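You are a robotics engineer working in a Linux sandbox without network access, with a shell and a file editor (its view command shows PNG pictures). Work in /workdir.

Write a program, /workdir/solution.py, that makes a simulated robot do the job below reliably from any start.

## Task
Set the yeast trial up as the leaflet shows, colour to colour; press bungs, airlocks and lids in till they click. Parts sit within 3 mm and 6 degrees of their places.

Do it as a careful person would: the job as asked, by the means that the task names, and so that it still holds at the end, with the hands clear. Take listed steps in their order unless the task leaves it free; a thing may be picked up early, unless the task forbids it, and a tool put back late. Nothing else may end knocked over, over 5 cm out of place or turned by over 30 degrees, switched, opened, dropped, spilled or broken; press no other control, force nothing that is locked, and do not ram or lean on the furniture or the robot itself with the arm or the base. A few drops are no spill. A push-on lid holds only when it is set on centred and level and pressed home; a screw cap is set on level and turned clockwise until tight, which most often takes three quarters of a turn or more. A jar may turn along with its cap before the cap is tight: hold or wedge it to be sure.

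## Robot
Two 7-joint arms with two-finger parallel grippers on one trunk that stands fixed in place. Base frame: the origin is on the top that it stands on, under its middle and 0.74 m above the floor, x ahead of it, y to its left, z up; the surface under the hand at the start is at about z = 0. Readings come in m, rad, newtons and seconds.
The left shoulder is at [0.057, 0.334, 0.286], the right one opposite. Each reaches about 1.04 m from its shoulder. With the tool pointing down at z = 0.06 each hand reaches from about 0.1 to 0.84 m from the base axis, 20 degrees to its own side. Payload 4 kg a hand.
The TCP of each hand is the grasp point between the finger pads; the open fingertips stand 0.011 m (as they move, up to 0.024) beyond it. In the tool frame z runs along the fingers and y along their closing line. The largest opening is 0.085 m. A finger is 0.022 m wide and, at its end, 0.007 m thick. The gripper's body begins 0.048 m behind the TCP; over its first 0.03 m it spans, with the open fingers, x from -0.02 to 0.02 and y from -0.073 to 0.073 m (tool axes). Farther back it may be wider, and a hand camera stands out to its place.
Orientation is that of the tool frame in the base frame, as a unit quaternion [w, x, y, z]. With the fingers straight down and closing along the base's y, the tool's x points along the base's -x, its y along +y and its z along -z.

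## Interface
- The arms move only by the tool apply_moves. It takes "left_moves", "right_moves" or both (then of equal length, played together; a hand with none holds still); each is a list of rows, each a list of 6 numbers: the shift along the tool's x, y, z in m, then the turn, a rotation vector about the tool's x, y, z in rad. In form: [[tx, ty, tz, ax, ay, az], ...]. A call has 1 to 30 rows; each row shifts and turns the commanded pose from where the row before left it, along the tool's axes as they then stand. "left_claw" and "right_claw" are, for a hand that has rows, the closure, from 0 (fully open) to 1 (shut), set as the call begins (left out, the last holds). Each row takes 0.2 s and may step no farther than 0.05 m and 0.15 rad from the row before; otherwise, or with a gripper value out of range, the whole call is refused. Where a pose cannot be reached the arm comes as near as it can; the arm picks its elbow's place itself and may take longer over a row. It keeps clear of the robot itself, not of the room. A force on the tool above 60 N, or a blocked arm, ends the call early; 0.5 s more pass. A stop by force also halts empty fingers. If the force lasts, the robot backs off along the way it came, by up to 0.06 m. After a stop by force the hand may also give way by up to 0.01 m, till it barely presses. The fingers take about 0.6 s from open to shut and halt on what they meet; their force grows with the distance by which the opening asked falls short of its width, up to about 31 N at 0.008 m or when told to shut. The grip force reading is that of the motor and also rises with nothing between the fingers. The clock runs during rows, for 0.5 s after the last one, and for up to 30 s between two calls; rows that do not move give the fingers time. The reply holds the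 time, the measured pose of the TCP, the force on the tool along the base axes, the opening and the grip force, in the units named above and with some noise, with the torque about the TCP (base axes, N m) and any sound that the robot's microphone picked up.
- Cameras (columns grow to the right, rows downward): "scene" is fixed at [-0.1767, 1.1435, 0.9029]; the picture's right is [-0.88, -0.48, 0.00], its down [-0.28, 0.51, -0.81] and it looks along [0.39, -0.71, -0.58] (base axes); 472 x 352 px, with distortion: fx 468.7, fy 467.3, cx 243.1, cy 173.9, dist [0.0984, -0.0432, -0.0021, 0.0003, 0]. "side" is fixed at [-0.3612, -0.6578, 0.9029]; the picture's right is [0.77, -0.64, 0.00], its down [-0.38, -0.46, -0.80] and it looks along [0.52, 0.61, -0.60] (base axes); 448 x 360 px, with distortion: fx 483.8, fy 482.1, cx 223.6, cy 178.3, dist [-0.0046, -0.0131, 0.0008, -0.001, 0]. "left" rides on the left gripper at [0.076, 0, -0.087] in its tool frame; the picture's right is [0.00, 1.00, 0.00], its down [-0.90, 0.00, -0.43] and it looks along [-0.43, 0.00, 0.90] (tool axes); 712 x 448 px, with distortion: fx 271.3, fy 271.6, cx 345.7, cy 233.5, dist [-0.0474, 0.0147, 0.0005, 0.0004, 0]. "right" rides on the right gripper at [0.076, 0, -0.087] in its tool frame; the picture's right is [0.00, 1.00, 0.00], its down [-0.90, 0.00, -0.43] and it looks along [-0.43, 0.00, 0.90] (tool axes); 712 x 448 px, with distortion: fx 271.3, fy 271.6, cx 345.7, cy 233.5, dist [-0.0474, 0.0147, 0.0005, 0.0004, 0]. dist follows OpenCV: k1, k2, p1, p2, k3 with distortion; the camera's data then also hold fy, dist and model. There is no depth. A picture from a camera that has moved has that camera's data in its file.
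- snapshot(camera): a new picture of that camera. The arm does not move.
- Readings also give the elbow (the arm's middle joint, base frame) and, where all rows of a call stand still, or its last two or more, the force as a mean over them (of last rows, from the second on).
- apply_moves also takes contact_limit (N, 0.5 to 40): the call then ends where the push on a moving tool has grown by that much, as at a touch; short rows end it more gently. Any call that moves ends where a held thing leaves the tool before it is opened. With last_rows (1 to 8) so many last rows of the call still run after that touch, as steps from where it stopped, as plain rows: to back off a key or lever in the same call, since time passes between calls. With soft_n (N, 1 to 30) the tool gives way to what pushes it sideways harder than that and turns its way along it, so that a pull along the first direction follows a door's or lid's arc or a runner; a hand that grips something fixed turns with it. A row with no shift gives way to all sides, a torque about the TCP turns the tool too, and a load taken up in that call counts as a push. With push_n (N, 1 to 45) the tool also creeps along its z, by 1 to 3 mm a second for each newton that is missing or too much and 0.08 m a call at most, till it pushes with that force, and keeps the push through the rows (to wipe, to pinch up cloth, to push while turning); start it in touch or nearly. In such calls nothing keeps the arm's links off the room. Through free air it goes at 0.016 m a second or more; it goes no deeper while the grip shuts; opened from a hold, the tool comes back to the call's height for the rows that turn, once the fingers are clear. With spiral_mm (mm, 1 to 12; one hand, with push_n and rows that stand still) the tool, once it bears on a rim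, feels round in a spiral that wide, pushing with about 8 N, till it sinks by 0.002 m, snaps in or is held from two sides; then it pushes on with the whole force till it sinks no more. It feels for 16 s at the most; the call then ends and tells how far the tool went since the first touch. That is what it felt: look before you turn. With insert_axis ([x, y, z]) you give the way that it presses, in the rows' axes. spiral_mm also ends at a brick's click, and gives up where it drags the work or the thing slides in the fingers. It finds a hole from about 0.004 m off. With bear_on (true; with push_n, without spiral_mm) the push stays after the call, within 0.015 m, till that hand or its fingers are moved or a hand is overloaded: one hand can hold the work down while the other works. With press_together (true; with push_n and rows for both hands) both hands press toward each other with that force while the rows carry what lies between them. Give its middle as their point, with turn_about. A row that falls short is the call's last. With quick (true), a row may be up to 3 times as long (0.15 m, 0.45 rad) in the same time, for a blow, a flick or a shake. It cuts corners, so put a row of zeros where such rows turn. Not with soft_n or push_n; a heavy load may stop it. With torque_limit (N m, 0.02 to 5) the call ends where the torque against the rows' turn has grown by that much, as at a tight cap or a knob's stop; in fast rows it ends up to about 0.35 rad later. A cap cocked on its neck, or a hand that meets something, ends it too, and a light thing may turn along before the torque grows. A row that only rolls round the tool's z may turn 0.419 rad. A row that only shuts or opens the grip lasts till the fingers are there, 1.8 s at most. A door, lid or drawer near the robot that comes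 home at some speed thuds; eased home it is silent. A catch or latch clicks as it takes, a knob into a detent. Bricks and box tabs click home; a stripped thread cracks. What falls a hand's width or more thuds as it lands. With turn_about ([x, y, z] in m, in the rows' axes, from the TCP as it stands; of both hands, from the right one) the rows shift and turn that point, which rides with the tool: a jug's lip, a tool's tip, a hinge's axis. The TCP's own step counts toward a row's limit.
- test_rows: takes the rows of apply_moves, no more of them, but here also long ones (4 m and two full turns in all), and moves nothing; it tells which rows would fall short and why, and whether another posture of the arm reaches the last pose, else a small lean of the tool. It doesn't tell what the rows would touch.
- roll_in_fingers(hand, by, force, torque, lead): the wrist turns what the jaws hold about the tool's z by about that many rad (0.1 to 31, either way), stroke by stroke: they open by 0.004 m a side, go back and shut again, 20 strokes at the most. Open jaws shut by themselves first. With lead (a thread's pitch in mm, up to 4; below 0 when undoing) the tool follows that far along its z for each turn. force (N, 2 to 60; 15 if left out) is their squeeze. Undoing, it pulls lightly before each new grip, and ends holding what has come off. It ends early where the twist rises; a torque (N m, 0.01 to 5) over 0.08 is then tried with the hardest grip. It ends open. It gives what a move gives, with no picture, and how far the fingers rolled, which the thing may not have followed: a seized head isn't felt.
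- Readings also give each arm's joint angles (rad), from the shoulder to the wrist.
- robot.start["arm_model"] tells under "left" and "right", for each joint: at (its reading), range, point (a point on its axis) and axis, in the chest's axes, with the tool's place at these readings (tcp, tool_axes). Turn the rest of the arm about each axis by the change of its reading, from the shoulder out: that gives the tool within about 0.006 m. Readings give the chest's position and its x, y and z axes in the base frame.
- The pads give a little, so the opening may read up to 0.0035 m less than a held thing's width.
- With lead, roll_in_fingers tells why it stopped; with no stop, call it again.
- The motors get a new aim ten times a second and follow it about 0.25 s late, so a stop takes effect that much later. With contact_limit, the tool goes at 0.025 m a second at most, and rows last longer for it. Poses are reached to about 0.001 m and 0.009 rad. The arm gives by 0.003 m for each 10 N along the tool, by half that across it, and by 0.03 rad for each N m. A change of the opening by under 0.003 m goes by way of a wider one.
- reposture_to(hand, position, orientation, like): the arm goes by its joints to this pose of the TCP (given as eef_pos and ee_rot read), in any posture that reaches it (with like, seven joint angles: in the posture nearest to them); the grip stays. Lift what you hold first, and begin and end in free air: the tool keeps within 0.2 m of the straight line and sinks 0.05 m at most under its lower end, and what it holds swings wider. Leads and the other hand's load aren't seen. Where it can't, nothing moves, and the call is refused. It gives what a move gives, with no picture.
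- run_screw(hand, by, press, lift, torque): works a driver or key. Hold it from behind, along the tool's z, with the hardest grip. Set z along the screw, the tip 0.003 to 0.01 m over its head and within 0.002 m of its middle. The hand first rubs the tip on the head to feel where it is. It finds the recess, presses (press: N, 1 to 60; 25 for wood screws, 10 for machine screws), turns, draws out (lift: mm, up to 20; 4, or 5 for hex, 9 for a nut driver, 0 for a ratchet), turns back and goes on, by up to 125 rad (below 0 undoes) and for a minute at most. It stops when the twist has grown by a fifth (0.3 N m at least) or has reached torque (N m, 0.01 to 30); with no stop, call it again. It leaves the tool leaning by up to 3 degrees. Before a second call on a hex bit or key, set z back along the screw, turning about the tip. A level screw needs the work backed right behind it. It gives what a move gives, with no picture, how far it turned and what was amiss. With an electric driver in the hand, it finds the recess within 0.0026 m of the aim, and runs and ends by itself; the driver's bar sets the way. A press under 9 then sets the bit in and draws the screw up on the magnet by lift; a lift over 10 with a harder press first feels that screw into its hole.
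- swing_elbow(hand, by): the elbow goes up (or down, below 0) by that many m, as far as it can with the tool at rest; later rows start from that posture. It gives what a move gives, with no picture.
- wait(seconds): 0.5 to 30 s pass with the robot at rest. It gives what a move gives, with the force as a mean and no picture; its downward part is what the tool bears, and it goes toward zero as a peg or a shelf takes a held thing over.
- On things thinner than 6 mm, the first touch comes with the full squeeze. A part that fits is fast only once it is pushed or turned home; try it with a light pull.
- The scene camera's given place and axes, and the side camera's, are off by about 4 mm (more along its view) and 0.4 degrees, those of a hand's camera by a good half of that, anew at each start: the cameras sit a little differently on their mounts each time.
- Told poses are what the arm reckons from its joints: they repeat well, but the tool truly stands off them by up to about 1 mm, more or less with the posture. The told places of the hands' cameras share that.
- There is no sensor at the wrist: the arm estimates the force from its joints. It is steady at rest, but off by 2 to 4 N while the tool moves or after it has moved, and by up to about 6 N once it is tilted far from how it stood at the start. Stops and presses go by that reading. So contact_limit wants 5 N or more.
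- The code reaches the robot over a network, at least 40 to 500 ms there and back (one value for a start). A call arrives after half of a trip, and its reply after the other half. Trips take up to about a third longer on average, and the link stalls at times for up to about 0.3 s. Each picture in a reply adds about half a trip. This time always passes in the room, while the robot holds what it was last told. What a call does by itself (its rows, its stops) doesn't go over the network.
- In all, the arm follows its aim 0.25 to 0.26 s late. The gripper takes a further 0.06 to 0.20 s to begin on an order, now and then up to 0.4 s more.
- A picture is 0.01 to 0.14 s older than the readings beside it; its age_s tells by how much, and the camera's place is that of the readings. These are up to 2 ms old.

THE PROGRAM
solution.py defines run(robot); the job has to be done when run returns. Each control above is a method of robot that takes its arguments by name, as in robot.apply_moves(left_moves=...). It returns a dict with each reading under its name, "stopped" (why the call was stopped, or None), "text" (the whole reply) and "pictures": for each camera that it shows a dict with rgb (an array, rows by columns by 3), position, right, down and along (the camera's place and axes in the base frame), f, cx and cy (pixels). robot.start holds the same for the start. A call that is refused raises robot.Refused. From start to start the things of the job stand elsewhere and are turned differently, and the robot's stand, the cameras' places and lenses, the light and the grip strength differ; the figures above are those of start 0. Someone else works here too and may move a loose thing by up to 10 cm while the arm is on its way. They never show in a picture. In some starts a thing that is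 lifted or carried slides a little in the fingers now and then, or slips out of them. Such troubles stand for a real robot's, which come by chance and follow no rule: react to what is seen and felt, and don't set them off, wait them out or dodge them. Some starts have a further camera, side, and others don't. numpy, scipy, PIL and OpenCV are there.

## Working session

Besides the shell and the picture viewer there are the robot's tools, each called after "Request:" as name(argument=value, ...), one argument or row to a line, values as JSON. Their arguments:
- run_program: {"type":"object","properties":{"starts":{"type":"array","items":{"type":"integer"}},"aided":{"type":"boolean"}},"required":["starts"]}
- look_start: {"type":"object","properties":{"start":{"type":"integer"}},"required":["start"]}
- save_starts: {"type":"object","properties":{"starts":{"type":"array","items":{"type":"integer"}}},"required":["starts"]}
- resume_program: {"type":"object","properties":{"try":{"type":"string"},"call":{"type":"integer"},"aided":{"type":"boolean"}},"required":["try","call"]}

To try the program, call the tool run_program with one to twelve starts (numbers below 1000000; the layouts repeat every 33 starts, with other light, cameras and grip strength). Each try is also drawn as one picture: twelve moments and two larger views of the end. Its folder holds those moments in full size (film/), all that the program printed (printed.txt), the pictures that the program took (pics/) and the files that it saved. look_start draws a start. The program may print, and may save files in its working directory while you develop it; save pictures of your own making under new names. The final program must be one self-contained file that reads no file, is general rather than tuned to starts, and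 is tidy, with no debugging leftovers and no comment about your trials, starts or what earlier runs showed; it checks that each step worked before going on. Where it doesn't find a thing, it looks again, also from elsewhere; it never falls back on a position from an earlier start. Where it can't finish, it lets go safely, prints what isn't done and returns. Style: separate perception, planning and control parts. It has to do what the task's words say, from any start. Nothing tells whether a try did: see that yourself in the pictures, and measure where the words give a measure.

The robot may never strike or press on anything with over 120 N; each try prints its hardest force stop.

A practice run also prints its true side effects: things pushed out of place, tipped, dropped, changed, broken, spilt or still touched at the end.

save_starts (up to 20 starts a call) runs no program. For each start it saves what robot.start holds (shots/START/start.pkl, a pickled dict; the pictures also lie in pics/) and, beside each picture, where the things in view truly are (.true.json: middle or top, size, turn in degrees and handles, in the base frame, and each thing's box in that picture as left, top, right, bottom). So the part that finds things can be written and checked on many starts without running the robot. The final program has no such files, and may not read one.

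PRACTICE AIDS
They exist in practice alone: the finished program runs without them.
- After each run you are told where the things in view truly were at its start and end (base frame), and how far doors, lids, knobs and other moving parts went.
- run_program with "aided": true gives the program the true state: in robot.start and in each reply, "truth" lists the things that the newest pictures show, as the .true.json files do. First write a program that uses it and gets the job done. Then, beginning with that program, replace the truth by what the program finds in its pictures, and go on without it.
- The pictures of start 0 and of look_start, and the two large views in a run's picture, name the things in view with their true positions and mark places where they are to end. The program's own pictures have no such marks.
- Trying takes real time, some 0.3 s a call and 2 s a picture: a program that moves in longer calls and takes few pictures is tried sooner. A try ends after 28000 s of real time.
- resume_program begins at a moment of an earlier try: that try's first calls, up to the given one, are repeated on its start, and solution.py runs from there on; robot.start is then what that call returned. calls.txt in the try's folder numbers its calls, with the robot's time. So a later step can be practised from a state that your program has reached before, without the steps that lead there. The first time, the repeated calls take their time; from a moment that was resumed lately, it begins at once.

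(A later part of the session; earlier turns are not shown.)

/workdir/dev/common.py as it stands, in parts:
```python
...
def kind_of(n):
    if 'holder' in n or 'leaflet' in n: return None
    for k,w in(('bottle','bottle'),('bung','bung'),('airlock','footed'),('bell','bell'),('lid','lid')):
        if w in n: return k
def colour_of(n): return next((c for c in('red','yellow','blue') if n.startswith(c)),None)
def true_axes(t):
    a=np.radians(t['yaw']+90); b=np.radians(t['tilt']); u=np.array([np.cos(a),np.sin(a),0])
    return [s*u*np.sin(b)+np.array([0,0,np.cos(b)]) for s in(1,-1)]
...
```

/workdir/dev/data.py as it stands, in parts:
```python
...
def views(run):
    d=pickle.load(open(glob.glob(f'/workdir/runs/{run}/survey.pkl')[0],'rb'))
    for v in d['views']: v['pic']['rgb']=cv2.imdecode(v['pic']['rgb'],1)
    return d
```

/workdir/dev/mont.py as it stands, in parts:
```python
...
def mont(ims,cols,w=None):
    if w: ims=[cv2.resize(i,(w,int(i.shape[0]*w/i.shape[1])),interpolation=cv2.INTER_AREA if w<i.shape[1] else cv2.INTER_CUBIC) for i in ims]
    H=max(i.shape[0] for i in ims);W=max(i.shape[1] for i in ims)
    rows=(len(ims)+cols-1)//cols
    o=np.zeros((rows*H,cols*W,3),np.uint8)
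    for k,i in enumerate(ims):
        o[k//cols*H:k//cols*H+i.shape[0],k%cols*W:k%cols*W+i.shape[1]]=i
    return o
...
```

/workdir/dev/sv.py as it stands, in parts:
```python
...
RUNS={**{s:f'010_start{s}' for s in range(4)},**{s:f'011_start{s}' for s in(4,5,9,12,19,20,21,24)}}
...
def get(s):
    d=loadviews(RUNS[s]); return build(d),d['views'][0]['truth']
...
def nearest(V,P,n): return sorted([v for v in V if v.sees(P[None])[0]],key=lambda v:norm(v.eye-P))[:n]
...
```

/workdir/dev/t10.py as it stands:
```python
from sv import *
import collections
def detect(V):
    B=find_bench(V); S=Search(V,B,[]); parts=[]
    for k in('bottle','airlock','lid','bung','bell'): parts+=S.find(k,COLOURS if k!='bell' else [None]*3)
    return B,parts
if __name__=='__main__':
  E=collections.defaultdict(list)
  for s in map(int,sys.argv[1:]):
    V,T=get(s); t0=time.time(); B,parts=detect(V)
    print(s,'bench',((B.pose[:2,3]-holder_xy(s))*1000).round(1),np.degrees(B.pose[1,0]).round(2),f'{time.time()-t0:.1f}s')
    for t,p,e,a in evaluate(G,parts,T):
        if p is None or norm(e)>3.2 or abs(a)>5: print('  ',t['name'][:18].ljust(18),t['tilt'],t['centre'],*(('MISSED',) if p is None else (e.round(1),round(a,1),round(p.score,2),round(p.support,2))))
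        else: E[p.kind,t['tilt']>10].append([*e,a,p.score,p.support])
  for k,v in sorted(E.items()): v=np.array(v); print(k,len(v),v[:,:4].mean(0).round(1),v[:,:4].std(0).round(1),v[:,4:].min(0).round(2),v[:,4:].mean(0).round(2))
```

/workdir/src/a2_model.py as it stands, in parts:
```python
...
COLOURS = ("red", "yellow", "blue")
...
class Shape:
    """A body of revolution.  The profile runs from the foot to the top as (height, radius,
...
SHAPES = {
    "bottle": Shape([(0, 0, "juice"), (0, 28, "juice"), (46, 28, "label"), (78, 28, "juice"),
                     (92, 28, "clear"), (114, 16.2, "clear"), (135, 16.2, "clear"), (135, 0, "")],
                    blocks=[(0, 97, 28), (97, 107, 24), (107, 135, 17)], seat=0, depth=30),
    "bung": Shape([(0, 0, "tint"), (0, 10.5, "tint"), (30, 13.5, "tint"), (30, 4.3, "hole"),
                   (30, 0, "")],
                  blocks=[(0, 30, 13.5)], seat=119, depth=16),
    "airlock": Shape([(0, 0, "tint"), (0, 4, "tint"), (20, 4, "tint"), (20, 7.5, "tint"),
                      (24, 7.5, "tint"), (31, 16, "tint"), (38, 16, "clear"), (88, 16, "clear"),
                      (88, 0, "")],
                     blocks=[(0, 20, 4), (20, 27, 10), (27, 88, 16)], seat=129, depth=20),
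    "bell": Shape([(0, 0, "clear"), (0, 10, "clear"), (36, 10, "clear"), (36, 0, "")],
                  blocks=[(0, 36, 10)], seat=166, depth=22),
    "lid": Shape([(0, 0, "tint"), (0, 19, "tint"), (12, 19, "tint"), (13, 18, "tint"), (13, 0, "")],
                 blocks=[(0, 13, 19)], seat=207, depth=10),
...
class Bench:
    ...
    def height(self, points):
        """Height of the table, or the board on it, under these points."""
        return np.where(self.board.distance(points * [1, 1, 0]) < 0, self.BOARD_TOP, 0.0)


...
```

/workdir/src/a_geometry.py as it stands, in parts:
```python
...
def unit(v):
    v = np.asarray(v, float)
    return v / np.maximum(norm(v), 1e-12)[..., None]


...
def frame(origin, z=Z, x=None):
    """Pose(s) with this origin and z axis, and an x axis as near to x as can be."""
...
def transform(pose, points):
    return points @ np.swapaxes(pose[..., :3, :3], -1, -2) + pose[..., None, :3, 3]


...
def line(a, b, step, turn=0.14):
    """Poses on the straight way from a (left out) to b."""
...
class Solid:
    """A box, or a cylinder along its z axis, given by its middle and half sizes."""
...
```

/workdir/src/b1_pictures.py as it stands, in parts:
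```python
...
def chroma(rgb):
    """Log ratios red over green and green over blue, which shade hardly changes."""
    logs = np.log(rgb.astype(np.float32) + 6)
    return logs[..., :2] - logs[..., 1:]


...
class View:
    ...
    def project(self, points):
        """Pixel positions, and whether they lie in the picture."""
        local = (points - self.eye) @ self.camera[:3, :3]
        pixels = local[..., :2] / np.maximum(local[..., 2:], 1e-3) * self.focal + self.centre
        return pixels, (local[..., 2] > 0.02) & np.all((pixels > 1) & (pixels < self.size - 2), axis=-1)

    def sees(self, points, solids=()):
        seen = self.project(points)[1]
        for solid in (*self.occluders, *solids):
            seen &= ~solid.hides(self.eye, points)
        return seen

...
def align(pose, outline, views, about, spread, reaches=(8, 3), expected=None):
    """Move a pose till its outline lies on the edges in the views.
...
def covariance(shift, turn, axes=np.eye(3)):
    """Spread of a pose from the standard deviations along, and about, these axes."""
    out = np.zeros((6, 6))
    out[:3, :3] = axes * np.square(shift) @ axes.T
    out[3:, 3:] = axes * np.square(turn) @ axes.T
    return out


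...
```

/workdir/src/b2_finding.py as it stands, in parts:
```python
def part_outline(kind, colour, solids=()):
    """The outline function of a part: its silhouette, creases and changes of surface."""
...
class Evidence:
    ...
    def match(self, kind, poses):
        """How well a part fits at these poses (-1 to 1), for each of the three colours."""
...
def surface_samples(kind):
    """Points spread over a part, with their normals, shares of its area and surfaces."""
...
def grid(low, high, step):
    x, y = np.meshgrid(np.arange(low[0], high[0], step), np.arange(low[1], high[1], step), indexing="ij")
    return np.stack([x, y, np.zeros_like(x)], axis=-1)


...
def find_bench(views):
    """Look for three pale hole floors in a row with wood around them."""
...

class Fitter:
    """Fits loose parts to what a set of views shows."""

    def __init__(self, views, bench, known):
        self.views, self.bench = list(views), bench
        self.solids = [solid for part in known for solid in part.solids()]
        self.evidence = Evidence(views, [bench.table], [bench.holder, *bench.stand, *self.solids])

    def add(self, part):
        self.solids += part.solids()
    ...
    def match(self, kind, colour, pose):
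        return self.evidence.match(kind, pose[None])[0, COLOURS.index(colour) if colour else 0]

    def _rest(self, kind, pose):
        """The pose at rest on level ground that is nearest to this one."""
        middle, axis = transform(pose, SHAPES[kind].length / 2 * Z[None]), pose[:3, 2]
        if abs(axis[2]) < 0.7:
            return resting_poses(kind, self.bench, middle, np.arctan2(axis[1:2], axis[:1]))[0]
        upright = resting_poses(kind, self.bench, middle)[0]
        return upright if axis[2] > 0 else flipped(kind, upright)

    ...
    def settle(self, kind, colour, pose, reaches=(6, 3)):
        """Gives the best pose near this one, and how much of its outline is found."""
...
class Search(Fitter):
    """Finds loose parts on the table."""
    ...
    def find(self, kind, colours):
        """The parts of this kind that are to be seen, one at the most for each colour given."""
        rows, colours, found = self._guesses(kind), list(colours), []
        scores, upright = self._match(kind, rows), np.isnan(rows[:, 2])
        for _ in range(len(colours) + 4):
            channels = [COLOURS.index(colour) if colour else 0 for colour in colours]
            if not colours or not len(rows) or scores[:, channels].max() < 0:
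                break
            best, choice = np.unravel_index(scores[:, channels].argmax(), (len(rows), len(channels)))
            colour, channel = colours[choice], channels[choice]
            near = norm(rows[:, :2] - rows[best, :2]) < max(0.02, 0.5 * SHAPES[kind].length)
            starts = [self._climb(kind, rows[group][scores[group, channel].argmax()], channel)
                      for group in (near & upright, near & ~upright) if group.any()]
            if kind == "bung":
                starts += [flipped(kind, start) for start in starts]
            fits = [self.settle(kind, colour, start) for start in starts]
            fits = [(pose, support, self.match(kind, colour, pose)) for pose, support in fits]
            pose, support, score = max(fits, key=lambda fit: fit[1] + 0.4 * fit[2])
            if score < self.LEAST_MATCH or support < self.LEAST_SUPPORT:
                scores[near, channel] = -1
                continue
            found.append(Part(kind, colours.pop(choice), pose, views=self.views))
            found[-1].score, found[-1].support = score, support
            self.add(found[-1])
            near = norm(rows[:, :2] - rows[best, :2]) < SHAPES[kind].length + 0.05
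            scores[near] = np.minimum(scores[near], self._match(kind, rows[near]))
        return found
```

View /workdir/dev/a.png

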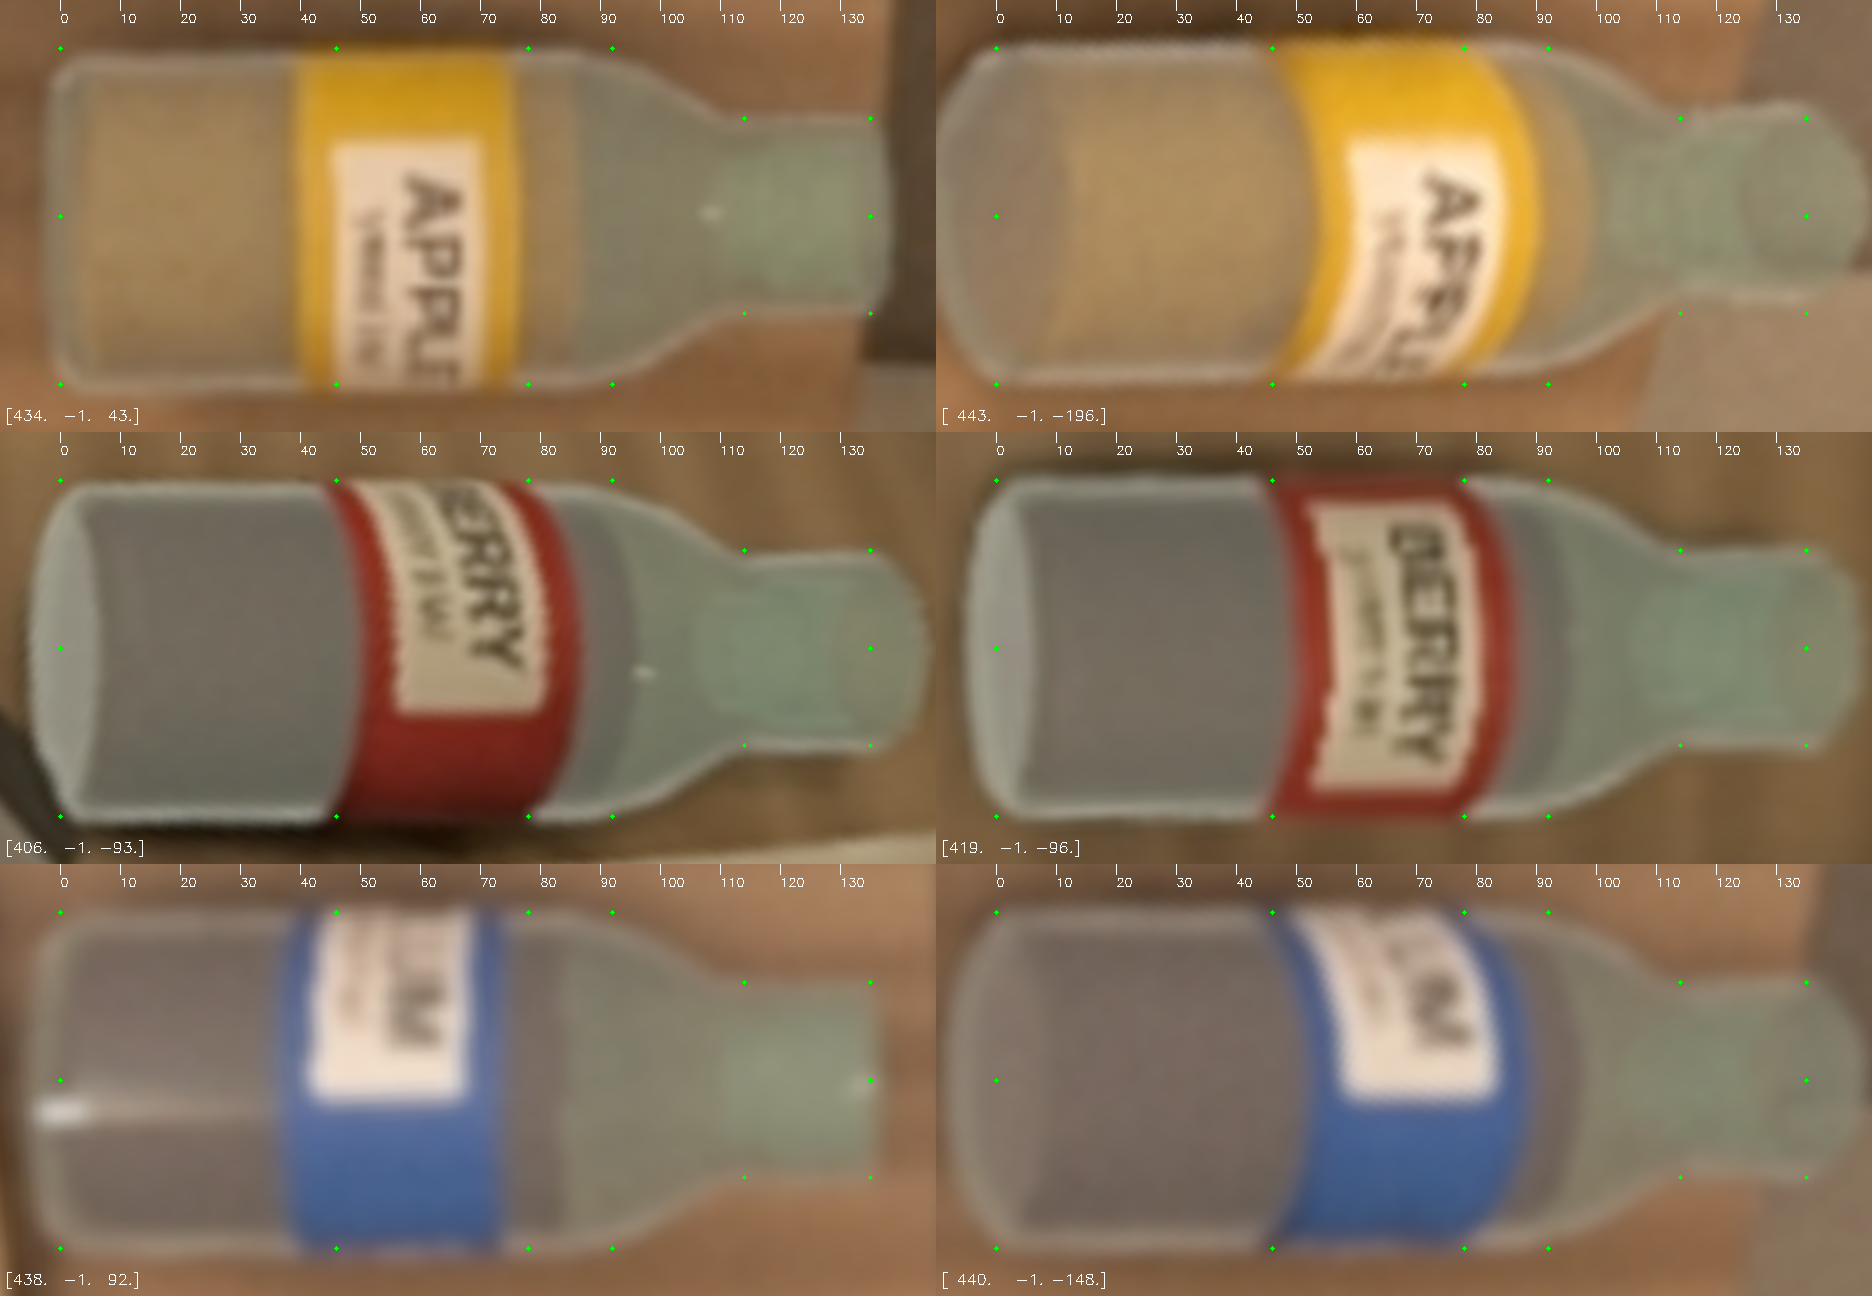

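```bash
cd /workdir; cat > dev/t12.py <<'E'
from sv import *
kind=sys.argv[1]; cases=[]
for s in RUNS:
    V,T=get(s); B=find_bench(V)
    for t in T:
        if kind_of(t['name'])==kind and (t['tilt']<5 or t['tilt']>80):
            P=np.array(t['centre']); c=colour_of(t['name']); L=SHAPES[kind].length; F=Fitter(nearest(V,P,4),B,[])
            fits=[F.settle(kind,c,frame(P-a*L/2,a)) for a in true_axes(t)[:1+(t['tilt']>5)]]; pose,sup=max(fits,key=lambda f:f[1]+F.match(kind,c,f[0]))
            cases.append((F.views[:3],c,F._rest(kind,pose),[B.holder,*B.stand]))
if kind=='bottle':
    p=np.array([3,25,42,76,87,28,97,25.3,104,21,112,16.2,28.3]); mk=lambda p:[(0,0,'juice'),(0,p[1],'juice'),(p[0],p[5],'juice'),(p[2],p[12],'label'),(p[3],p[12],'juice'),(p[4],p[5],'clear'),(p[6],p[7],'clear'),(p[8],p[9],'clear'),(p[10],p[11],'clear'),(135,p[11],'clear'),(135,0,'')]
if kind=='airlock':
    p=np.array([4,20,7.5,24,31,16,38,16,88]); mk=lambda p:[(0,0,'tint'),(0,p[0],'tint'),(p[1],p[0],'tint'),(p[1],p[2],'tint'),(p[3],p[2],'tint'),(p[4],p[5],'tint'),(p[6],p[5],'clear'),(p[8],p[7],'clear'),(p[8],0,'')]
if kind=='bung':
    p=np.array([10.5,13.5,30,4.3]); mk=lambda p:[(0,0,'tint'),(0,p[0],'tint'),(p[2],p[1],'tint'),(p[2],p[3],'hole'),(p[2],0,'')]
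if kind=='lid':
    p=np.array([19,13.,.01]); mk=lambda p:[(0,0,'tint'),(0,p[0],'tint'),(p[1],p[0],'tint'),(p[1],0,'')]
if kind=='bell':
    p=np.array([10,36.]); mk=lambda p:[(0,0,'clear'),(0,p[0],'clear'),(p[1],p[0],'clear'),(p[1],0,'')]
def score(p):
    o=SHAPES[kind]; SHAPES[kind]=Shape(mk(p),o.blocks*1000,0,0); r=[]
    for V,c,pose,so in cases:
        r.append(align(pose,part_outline(kind,c,so),V,o.length/2*Z,covariance([.01,.01,1e-4],[.002,.002,.3]),(3,2))[1])
    return np.mean(r)
best=score(p); print(len(cases),best)
for st in(1.5,.7,.35):
    for i in range(len(p)):
        for sg in(1,-1):
            while True:
                q=p.copy(); q[i]+=sg*st; sc=score(q)
                if sc>best+3e-4: best,p=sc,q
                else: break
    print(kind,p,round(best,3))
E
export OPENBLAS_NUM_THREADS=1; (python3 dev/t12.py bottle > /tmp/p1.txt 2>&1 & (for k in airlock bung lid bell; do python3 dev/t12.py $k; done) > /tmp/p2.txt 2>&1; wait); cat /tmp/p1.txt /tmp/p2.txt
```

```text
36 0.5122035790618347
bottle [  4.5  28.   40.5  74.5  85.5  28.   95.5  25.3 104.   21.  118.   16.2  28.3] 0.563
bottle [  5.2  27.3  39.8  74.5  86.2  28.   95.5  25.3 103.3  21.  118.   16.2  28.3] 0.569
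bottle [  5.2   27.65  39.8   74.15  86.2   28.    95.5   25.3  103.3   21.   117.65  16.2   28.3 ] 0.571
36 0.5832027784068915
airlock [ 4.  21.5  7.5 25.5 31.  16.  36.5 16.  88. ] 0.593
airlock [ 3.3 20.1  7.5 24.8 30.3 16.  37.2 16.  87.3] 0.614
airlock [ 3.3  20.45  7.15 24.45 30.65 16.   36.85 16.   87.65] 0.624
35 0.6662426387148513
bung [10.5 13.5 30.   4.3] 0.666
bung [ 9.8 13.5 30.   4.3] 0.684
bung [ 9.8  13.5  29.65  4.3 ] 0.685
27 0.6907725056036644
lid [19.   13.    0.01] 0.691
lid [18.3  13.    0.01] 0.708
lid [18.65 12.65  0.01] 0.742
36 0.6031668406739191
bell [10. 36.] 0.603
bell [10.  35.3] 0.605
bell [ 9.65 35.65] 0.624
```

```bash
cd /workdir; python3 - <<'E'
p='/workdir/src/a2_model.py'; s=open(p).read()
a=s.index('    "bottle": Shape('); b=s.index('    "bung": Shape(')
s=s[:a]+'''    "bottle": Shape([(0, 0, "juice"), (0, 27, "juice"), (4, 28, "juice"), (40, 28.3, "label"),
                     (74.5, 28.3, "juice"), (86, 28, "clear"), (95.5, 25.3, "clear"), (103.5, 21, "clear"),
                     (114, 16.2, "clear"), (135, 16.2, "clear"), (135, 0, "")],
                    blocks=[(0, 94, 28), (94, 108, 25), (108, 135, 16.5)], seat=0, depth=30),
'''+s[b:]
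s=s.replace('(0, 10.5, "tint"), (30, 13.5','(0, 10.2, "tint"), (30, 13.5').replace('(0, 4, "tint"), (20, 4, "tint"), (20, 7.5, "tint"),','(0, 3.7, "tint"), (20, 3.7, "tint"), (20, 7.4, "tint"),').replace('(24, 7.5, "tint"), (31, 16, "tint"), (38, 16, "clear")','(24.5, 7.4, "tint"), (31, 16, "tint"), (37, 16, "clear")')
s=s.replace('[(0, 0, "tint"), (0, 19, "tint"), (12, 19, "tint"), (13, 18, "tint"), (13, 0, "")]','[(0, 0, "tint"), (0, 18.8, "tint"), (13, 18.8, "tint"), (13, 0, "")]').replace('(0, 10, "clear"), (36, 10, "clear")','(0, 9.8, "clear"), (36, 9.8, "clear")')
open(p,'w').write(s)
p='/workdir/src/b2_finding.py'; s=open(p).read()
s=s.replace('''        return self.evidence.match(kind, pose[None])[0, COLOURS.index(colour) if colour else 0]
''','''        """How well the part fits there; a place that suits another colour better counts as none."""
        scores = self.evidence.match(kind, pose[None])[0]
        own = scores[COLOURS.index(colour)] if colour else scores.min()
        return own if colour is None or own >= scores.max() else -1.0
''')
s=s.replace('''            if score < self.LEAST_MATCH or''','''            if DEBUG: print(kind,colour,pose[:3,3].round(3),pose[:3,2].round(1),[(round(f[1],2),round(f[2],2)) for f in fits],scores[best].round(2))
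            if score < self.LEAST_MATCH or''')
s=s.replace("class Fitter:","DEBUG=0\nclass Fitter:")
open(p,'w').write(s)
E
export OPENBLAS_NUM_THREADS=1; (python3 dev/t10.py 0 1 2 3 4 5 > /tmp/p1.txt 2>&1 & python3 dev/t10.py 9 12 19 20 21 24 > /tmp/p2.txt 2>&1; wait); cat /tmp/p1.txt /tmp/p2.txt | grep -v "^('[al]"
```

```text
0 bench [-0.9  0.8] 0.11 9.0s
   yellow-labelled tr 0 [0.41, 0.395, 0.08] MISSED
1 bench [-0.4  0.6] 0.14 7.8s
   yellow-labelled tr 0 [0.256, 0.133, 0.08] MISSED
2 bench [ 1. -1.] -0.06 7.2s
   yellow-labelled tr 0 [0.407, 0.225, 0.08] MISSED
3 bench [0.7 1.7] -0.12 9.1s
4 bench [-0.  -0.6] 0.2 10.1s
   airlock bell       0 [0.177, -0.32, 0.03] [200.2 853.4  -2.7] 17.0 0.69 0.31
   yellow-labelled tr 0 [0.236, 0.218, 0.08] MISSED
   airlock bell       0 [0.318, -0.212, 0.03] [ 59.2 745.4  -2.7] 17.0 0.69 0.31
   blue-labelled tria 90 [0.396, 0.547, 0.028] MISSED
   airlock bell       0 [0.457, -0.21, 0.03] [-79.8 743.4  -2.7] 17.0 0.69 0.31
   red-footed airlock 0 [0.216, -0.406, 0.044] MISSED
   blue-footed airloc 90 [0.252, -0.189, 0.028] MISSED
5 bench [-0.6 -0.2] -0.18 9.5s
   airlock bell       0 [0.305, 0.206, 0.03] [ 186.3 -181.4    0. ] 0.0 0.59 0.52
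   airlock bell       0 [0.346, -0.27, 0.03] [145.3 294.6   0. ] 0.0 0.59 0.52
   blue-labelled tria 0 [0.303, 0.553, 0.08] MISSED
   red-footed airlock 0 [0.166, 0.023, 0.044] [131.3 518.6  12. ] 0.0 0.54 0.43
   yellow bung        84 [0.534, 0.559, 0.012] [-355.4 -693.9    9.2] 39.7 0.75 0.3
   yellow airlock lid 0 [0.18, -0.136, 0.019] [351.  690.4  -0.2] 90.0 0.72 0.36
   blue-footed airloc 90 [0.296, 0.014, 0.028] [ -3.7 549.9  16. ] 90.0 0.63 0.35
('bell', False) 13 [ 0.2  0.1 -0.   0. ] [0.7 1.  0.  0. ] [0.19 0.39] [0.45 0.65]
('bottle', False) 9 [ 0.   0.4 -0.6  0.1] [0.9 1.1 0.1 0. ] [0.37 0.42] [0.68 0.5 ]
('bottle', True) 3 [ 0.3  0.3 -0.6  0.6] [1.  0.5 1.2 0.4] [0.43 0.47] [0.65 0.58]
('bung', False) 15 [ 0.2  0.2 -0.   0. ] [0.8 1.  0.  0. ] [0.5  0.52] [0.77 0.65]
('bung', True) 1 [ 0.6 -1.3  0.   2.4] [0. 0. 0. 0.] [0.76 0.63] [0.76 0.63]
9 bench [-0.7  1.4] 0.18 7.8s
12 bench [-0.1  0.2] 0.33 10.2s
   yellow-labelled tr 0 [0.254, 0.172, 0.08] MISSED
19 bench [-1.   1.2] -0.08 7.4s
20 bench [-1.3  1.5] -0.37 9.4s
   airlock bell       89 [0.528, -0.215, 0.01] [-2.2  1.   3.4] 7.4 0.65 0.69
   airlock bell       0 [0.297, -0.063, 0.03] [-2.3  2.4  0. ] 0.0 0.24 0.46
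   red bung           0 [0.225, 0.335, 0.027] [-3.1  2.4  0. ] 0.0 0.63 0.62
   yellow bung        0 [0.314, 0.202, 0.027] [-2.7  1.9  0. ] 0.0 0.82 0.57
   yellow airlock lid 0 [0.28, 0.105, 0.019] [-3.   1.8 -0.5] 0.0 0.75 0.59
   blue bung          0 [0.303, 0.467, 0.027] [-1.7  0.7  2.9] 1.6 0.48 0.68
21 bench [-1.1 -1. ] 0.2 9.5s
   airlock bell       0 [0.162, 0.066, 0.03] [  80.1 -134.4   -2. ] 88.4 0.9 0.32
   yellow-labelled tr 90 [0.379, 0.605, 0.028] MISSED
   airlock bell       0 [0.268, -0.24, 0.03] [-35.1 163.   -4.3] 90.4 0.83 0.43
   blue-labelled tria 0 [0.283, 0.49, 0.08] [ 2.5 -0.  -5.6] 0.6 0.69 0.58
   airlock bell       89 [0.382, -0.378, 0.01] [-149.1  301.    15.7] 44.1 0.83 0.43
   yellow-footed airl 90 [0.221, -0.053, 0.028] [143.7 681.7  22.3] 80.7 0.55 0.31
24 bench [-0.   0.4] -0.16 10.6s
   airlock bell       0 [0.231, -0.174, 0.03] [133.1 -25.1   0. ] 0.0 0.3 0.63
('bell', False) 12 [-0.6  1.1 -0.   0. ] [0.7 0.6 0.  0. ] [0.22 0.49] [0.33 0.59]
('bottle', False) 12 [-0.5  0.2 -0.5  0. ] [0.9 0.5 0.1 0. ] [0.39 0.43] [0.68 0.54]
('bottle', True) 3 [ 0.7 -0.7  0.2  0.3] [0.3 0.6 0.  0.2] [0.4  0.72] [0.53 0.74]
('bung', False) 14 [-0.2  0.6  0.   0. ] [1.3 0.7 0.  0. ] [0.55 0.45] [0.75 0.67]
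('bung', True) 1 [-0.2  0.2 -0.   4.2] [0. 0. 0. 0.] [0.9 0.6] [0.9 0.6]
```

```bash
cd /workdir; cat > dev/t13.py <<'E'
import sv
from t10 import *
for s,k in((0,'bottle'),(1,'bottle'),(4,'bottle'),(4,'airlock'),(5,'bottle'),(21,'bottle')):
    V,T=get(s); B=find_bench(V); sv.G['DEBUG']=1; print(s,[(t['name'][:3],t['centre'],t['tilt']) for t in T if kind_of(t['name'])==k]); S=Search(V,B,[]); S.find(k,COLOURS)
E
python3 dev/t13.py | sed 's/np.float64//g'
```

```text
0 [('red', [0.604, 0.453, 0.028], 90), ('yel', [0.41, 0.395, 0.08], 0), ('blu', [0.258, 0.283, 0.08], 0)]
bottle red [0.535 0.452 0.028] [1. 0. 0.] [((0.18), (0.33)), ((0.47), (0.73))] [0.63 0.46 0.42]
bottle blue [0.258 0.284 0.012] [-0. -0.  1.] [((0.51), (0.8)), ((0.09), -1.0)] [0.54 0.54 0.62]
bottle yellow [0.409 0.395 0.012] [0. 0. 1.] [((0.48), (0.13)), ((0.06), (-0.14))] [-0.    0.13 -0.  ]
bottle yellow [0.014 0.392 0.028] [-0.9 -0.3  0. ] [((0.03), (-0.09)), ((0.03), (0.06))] [-0.12  0.04 -0.12]
bottle yellow [ 0.024 -0.22   0.033] [-1.  -0.  -0.1] [((0.01), (-0.15)), ((0.01), (0.04))] [-0.14  0.03 -0.14]
bottle yellow [ 0.017 -0.463  0.028] [-0.8  0.6  0. ] [((0.07), (-0.12)), ((0.04), (-0.02))] [-0.19  0.02 -0.19]
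1 [('red', [0.488, 0.268, 0.068], 0), ('yel', [0.256, 0.133, 0.08], 0), ('blu', [0.168, 0.102, 0.08], 0)]
bottle blue [0.168 0.102 0.012] [-0. -0.  1.] [((0.46), (0.77)), ((0.11), -1.0)] [0.67 0.67 0.74]
bottle red [ 0.488  0.269 -0.   ] [ 0. -0.  1.] [((0.68), (0.75)), ((0.1), -1.0)] [0.48 0.4  0.37]
bottle yellow [ 0.206 -0.16   0.02 ] [ 0. -0.  1.] [((0.11), (0.03)), ((0.05), (-0.0))] [-0.03  0.03 -0.03]
bottle yellow [ 0.192 -0.619  0.028] [0.2 1.  0. ] [((0.05), (-0.42)), ((0.18), (0.02))] [-0.17  0.02 -0.07]
4 [('red', [0.234, 0.371, 0.08], 0), ('yel', [0.236, 0.218, 0.08], 0), ('blu', [0.396, 0.547, 0.028], 90)]
bottle red [0.234 0.37  0.012] [-0. -0.  1.] [((0.5), (0.71)), ((0.12), (0.13))] [0.65 0.58 0.57]
bottle blue [0.416 0.608 0.028] [-0.3 -1.  -0. ] [((0.12), -1.0), ((0.19), (0.41))] [0.35 0.41 0.46]
bottle yellow [ 0.342  0.493 -0.001] [0.2 0.2 1. ] [((0.13), (0.09)), ((0.19), -1.0)] [ 0.35  0.41 -1.  ]
bottle blue [ 0.365  0.561 -0.005] [-0.   0.1  1. ] [((0.11), -1.0), ((0.08), -1.0)] [0.29 0.3  0.33]
bottle yellow [ 0.389  0.574 -0.005] [-0.1 -0.   1. ] [((0.09), -1.0), ((0.07), -1.0)] [ 0.29  0.3  -1.  ]
bottle yellow [-0.032 -0.224  0.028] [-0.4 -0.9 -0. ] [((0.02), (-0.12)), ((0.04), (0.13))] [-0.07  0.11 -0.07]
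bottle yellow [0.407 0.417 0.028] [-0.2  1.  -0. ] [((0.15), -1.0), ((0.13), (0.14))] [-0.11  0.07 -0.07]
4 [('red', [0.216, -0.406, 0.044], 0), ('yel', [0.388, -0.324, 0.028], 90), ('blu', [0.252, -0.189, 0.028], 90)]
airlock blue [0.412 0.564 0.029] [-0.1 -1.  -0. ] [((0.15), (0.51)), ((0.23), (0.67))] [0.6  0.6  0.63]
airlock red [0.333 0.499 0.016] [ 1. -0.  0.] [((0.17), -1.0), ((0.21), -1.0)] [ 0.6  0.6 -1. ]
airlock yellow [0.333 0.497 0.016] [ 1. -0.  0.] [((0.17), -1.0), ((0.2), (0.48))] [-1.   0.6 -1. ]
airlock blue [0.385 0.571 0.   ] [-0.  0.  1.] [((0.2), (0.59)), ((0.22), (0.53))] [0.54 0.54 0.59]
airlock red [0.231 0.359 0.019] [-0.1  0.   1. ] [((0.24), (0.61)), ((0.16), (0.39))] [0.58 0.48 0.48]
airlock blue [0.422 0.637 0.016] [-0.4 -0.9  0.1] [((0.1), (-0.19)), ((0.23), (0.55))] [0.49 0.49 0.55]
airlock yellow [ 0.403 -0.366  0.028] [-0.3  0.9  0. ] [((0.18), (0.09)), ((0.47), (0.73))] [0.14 0.54 0.14]
5 [('red', [0.276, 0.146, 0.08], 0), ('yel', [0.474, 0.418, 0.08], 0), ('blu', [0.303, 0.553, 0.08], 0)]
bottle red [0.274 0.148 0.012] [0. 0. 1.] [((0.42), (0.65)), ((0.1), -1.0)] [0.68 0.54 0.53]
bottle yellow [0.304 0.552 0.012] [-0.  0.  1.] [((0.66), -1.0), ((0.09), (0.1))] [0.47 0.49 0.47]
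bottle blue [0.304 0.552 0.012] [-0.  0.  1.] [((0.66), -1.0), ((0.08), -1.0)] [ 0.47 -1.    0.47]
bottle yellow [ 0.252 -0.478  0.028] [-1. -0. -0.] [((0.06), -1.0), ((0.06), (0.07))] [-0.18  0.05 -0.18]
bottle yellow [ 0.149 -0.177  0.028] [0.4 0.9 0. ] [((0.07), (-0.3)), ((0.12), (0.11))] [-0.44  0.05 -0.44]
bottle yellow [0.474 0.417 0.012] [0. 0. 1.] [((0.51), (0.37)), ((0.12), (-0.02))] [-0.14  0.04 -0.14]
21 [('red', [0.192, 0.342, 0.08], 0), ('yel', [0.379, 0.605, 0.028], 90), ('blu', [0.283, 0.49, 0.08], 0)]
bottle blue [0.285 0.491 0.007] [ 0. -0.  1.] [((0.58), (0.69)), ((0.11), -1.0)] [0.67 0.67 0.69]
bottle red [0.19  0.341 0.012] [-0. -0.  1.] [((0.63), (0.7)), ((0.11), (0.29))] [0.59 0.48 0.46]
bottle yellow [0.386 0.568 0.025] [-0.2  1.  -0. ] [((0.09), (0.05)), ((0.14), (0.25))] [-0.03  0.29 -0.03]
bottle yellow [-0.044 -0.192  0.026] [-1.  -0.1  0.1] [((0.02), (-0.14)), ((0.01), (0.1))] [-0.21  0.03 -0.21]
```

```bash
cd /workdir; rm -f dev/[abc].png; cat > dev/t14.py <<'E'
from sv import *
ims=[]
for s in RUNS:
    V,T=get(s); B=find_bench(V); im=np.full((450,450,3),255,np.uint8); f=lambda c:np.round([190+c[...,0]*150,270-c[...,1]*150]).astype(int).T
    def plot(P,N,col,solids=()):
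        for v in nearest(V,P.mean(0),4) if N is not None else V:
            ok=v.sees(P,solids)
            if N is not None: ok&=dot(N,unit(v.eye-P))>.45
            u=np.round(v.project(P[ok])[0]).astype(int); c=chroma(v.rgb[u[:,1],u[:,0]])-v.wood
            for x,y in f(c): cv2.circle(im,(x,y),1,col,-1)
    so=[Solid.rod(np.array(t['centre'])-.07*Z,np.array(t['centre'])+.07*Z,.07 if t['tilt']>50 and 'lab' in t['name'] else .045) for t in T if kind_of(t['name'])]
    P=transform(B.pose,grid((-.3,-.55),(.3,.55),.012).reshape(-1,3)); plot(P+B.height(P)[:,None]*Z,None,(90,160,210),so+B.stand+[B.holder])
    for t in T:
        k=kind_of(t['name'])
        if not k: continue
        P=np.array(t['centre']); c=colour_of(t['name']); L=SHAPES[k].length; F=Fitter(nearest(V,P,4),B,[])
        fits=[F.settle(k,c,frame(P-a*L/2,a)) for a in true_axes(t)[:1+(t['tilt']>5)]]; pose,sup=max(fits,key=lambda f:f[1])
        p,n,a,su=surface_samples(k); p=transform(pose,p); n=n@pose[:3,:3].T; su=su[:,0]
        for name in set(su):
            col={'red':(0,0,255),'yellow':(0,220,220),'blue':(255,0,0)}.get(c) if name in('tint','label') else (0,160,0) if k=='bottle' else (120,120,120) if k=='airlock' else (255,0,255)
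            if name=='label': col=tuple(int(x*.55) for x in col)
            if name=='juice' and c=='yellow': col=(0,255,0)
            plot(p[su==name],n[su==name],col,[B.holder,*B.stand])
    for g in np.arange(-1,1.6,.5):
        cv2.line(im,tuple(f(np.array([g,-2]))),tuple(f(np.array([g,2]))),(200,200,200)); cv2.line(im,tuple(f(np.array([-2,g]))),tuple(f(np.array([2,g]))),(200,200,200))
    cv2.putText(im,f'{s} {V[0].wood.round(2)} {V[-1].wood.round(2)}',(5,15),0,.5,(0,0,0)); ims.append(im)
cv2.imwrite('dev/a.png',mont(ims,4))
E
python3 dev/t14.py
```

```text
(no output)
```

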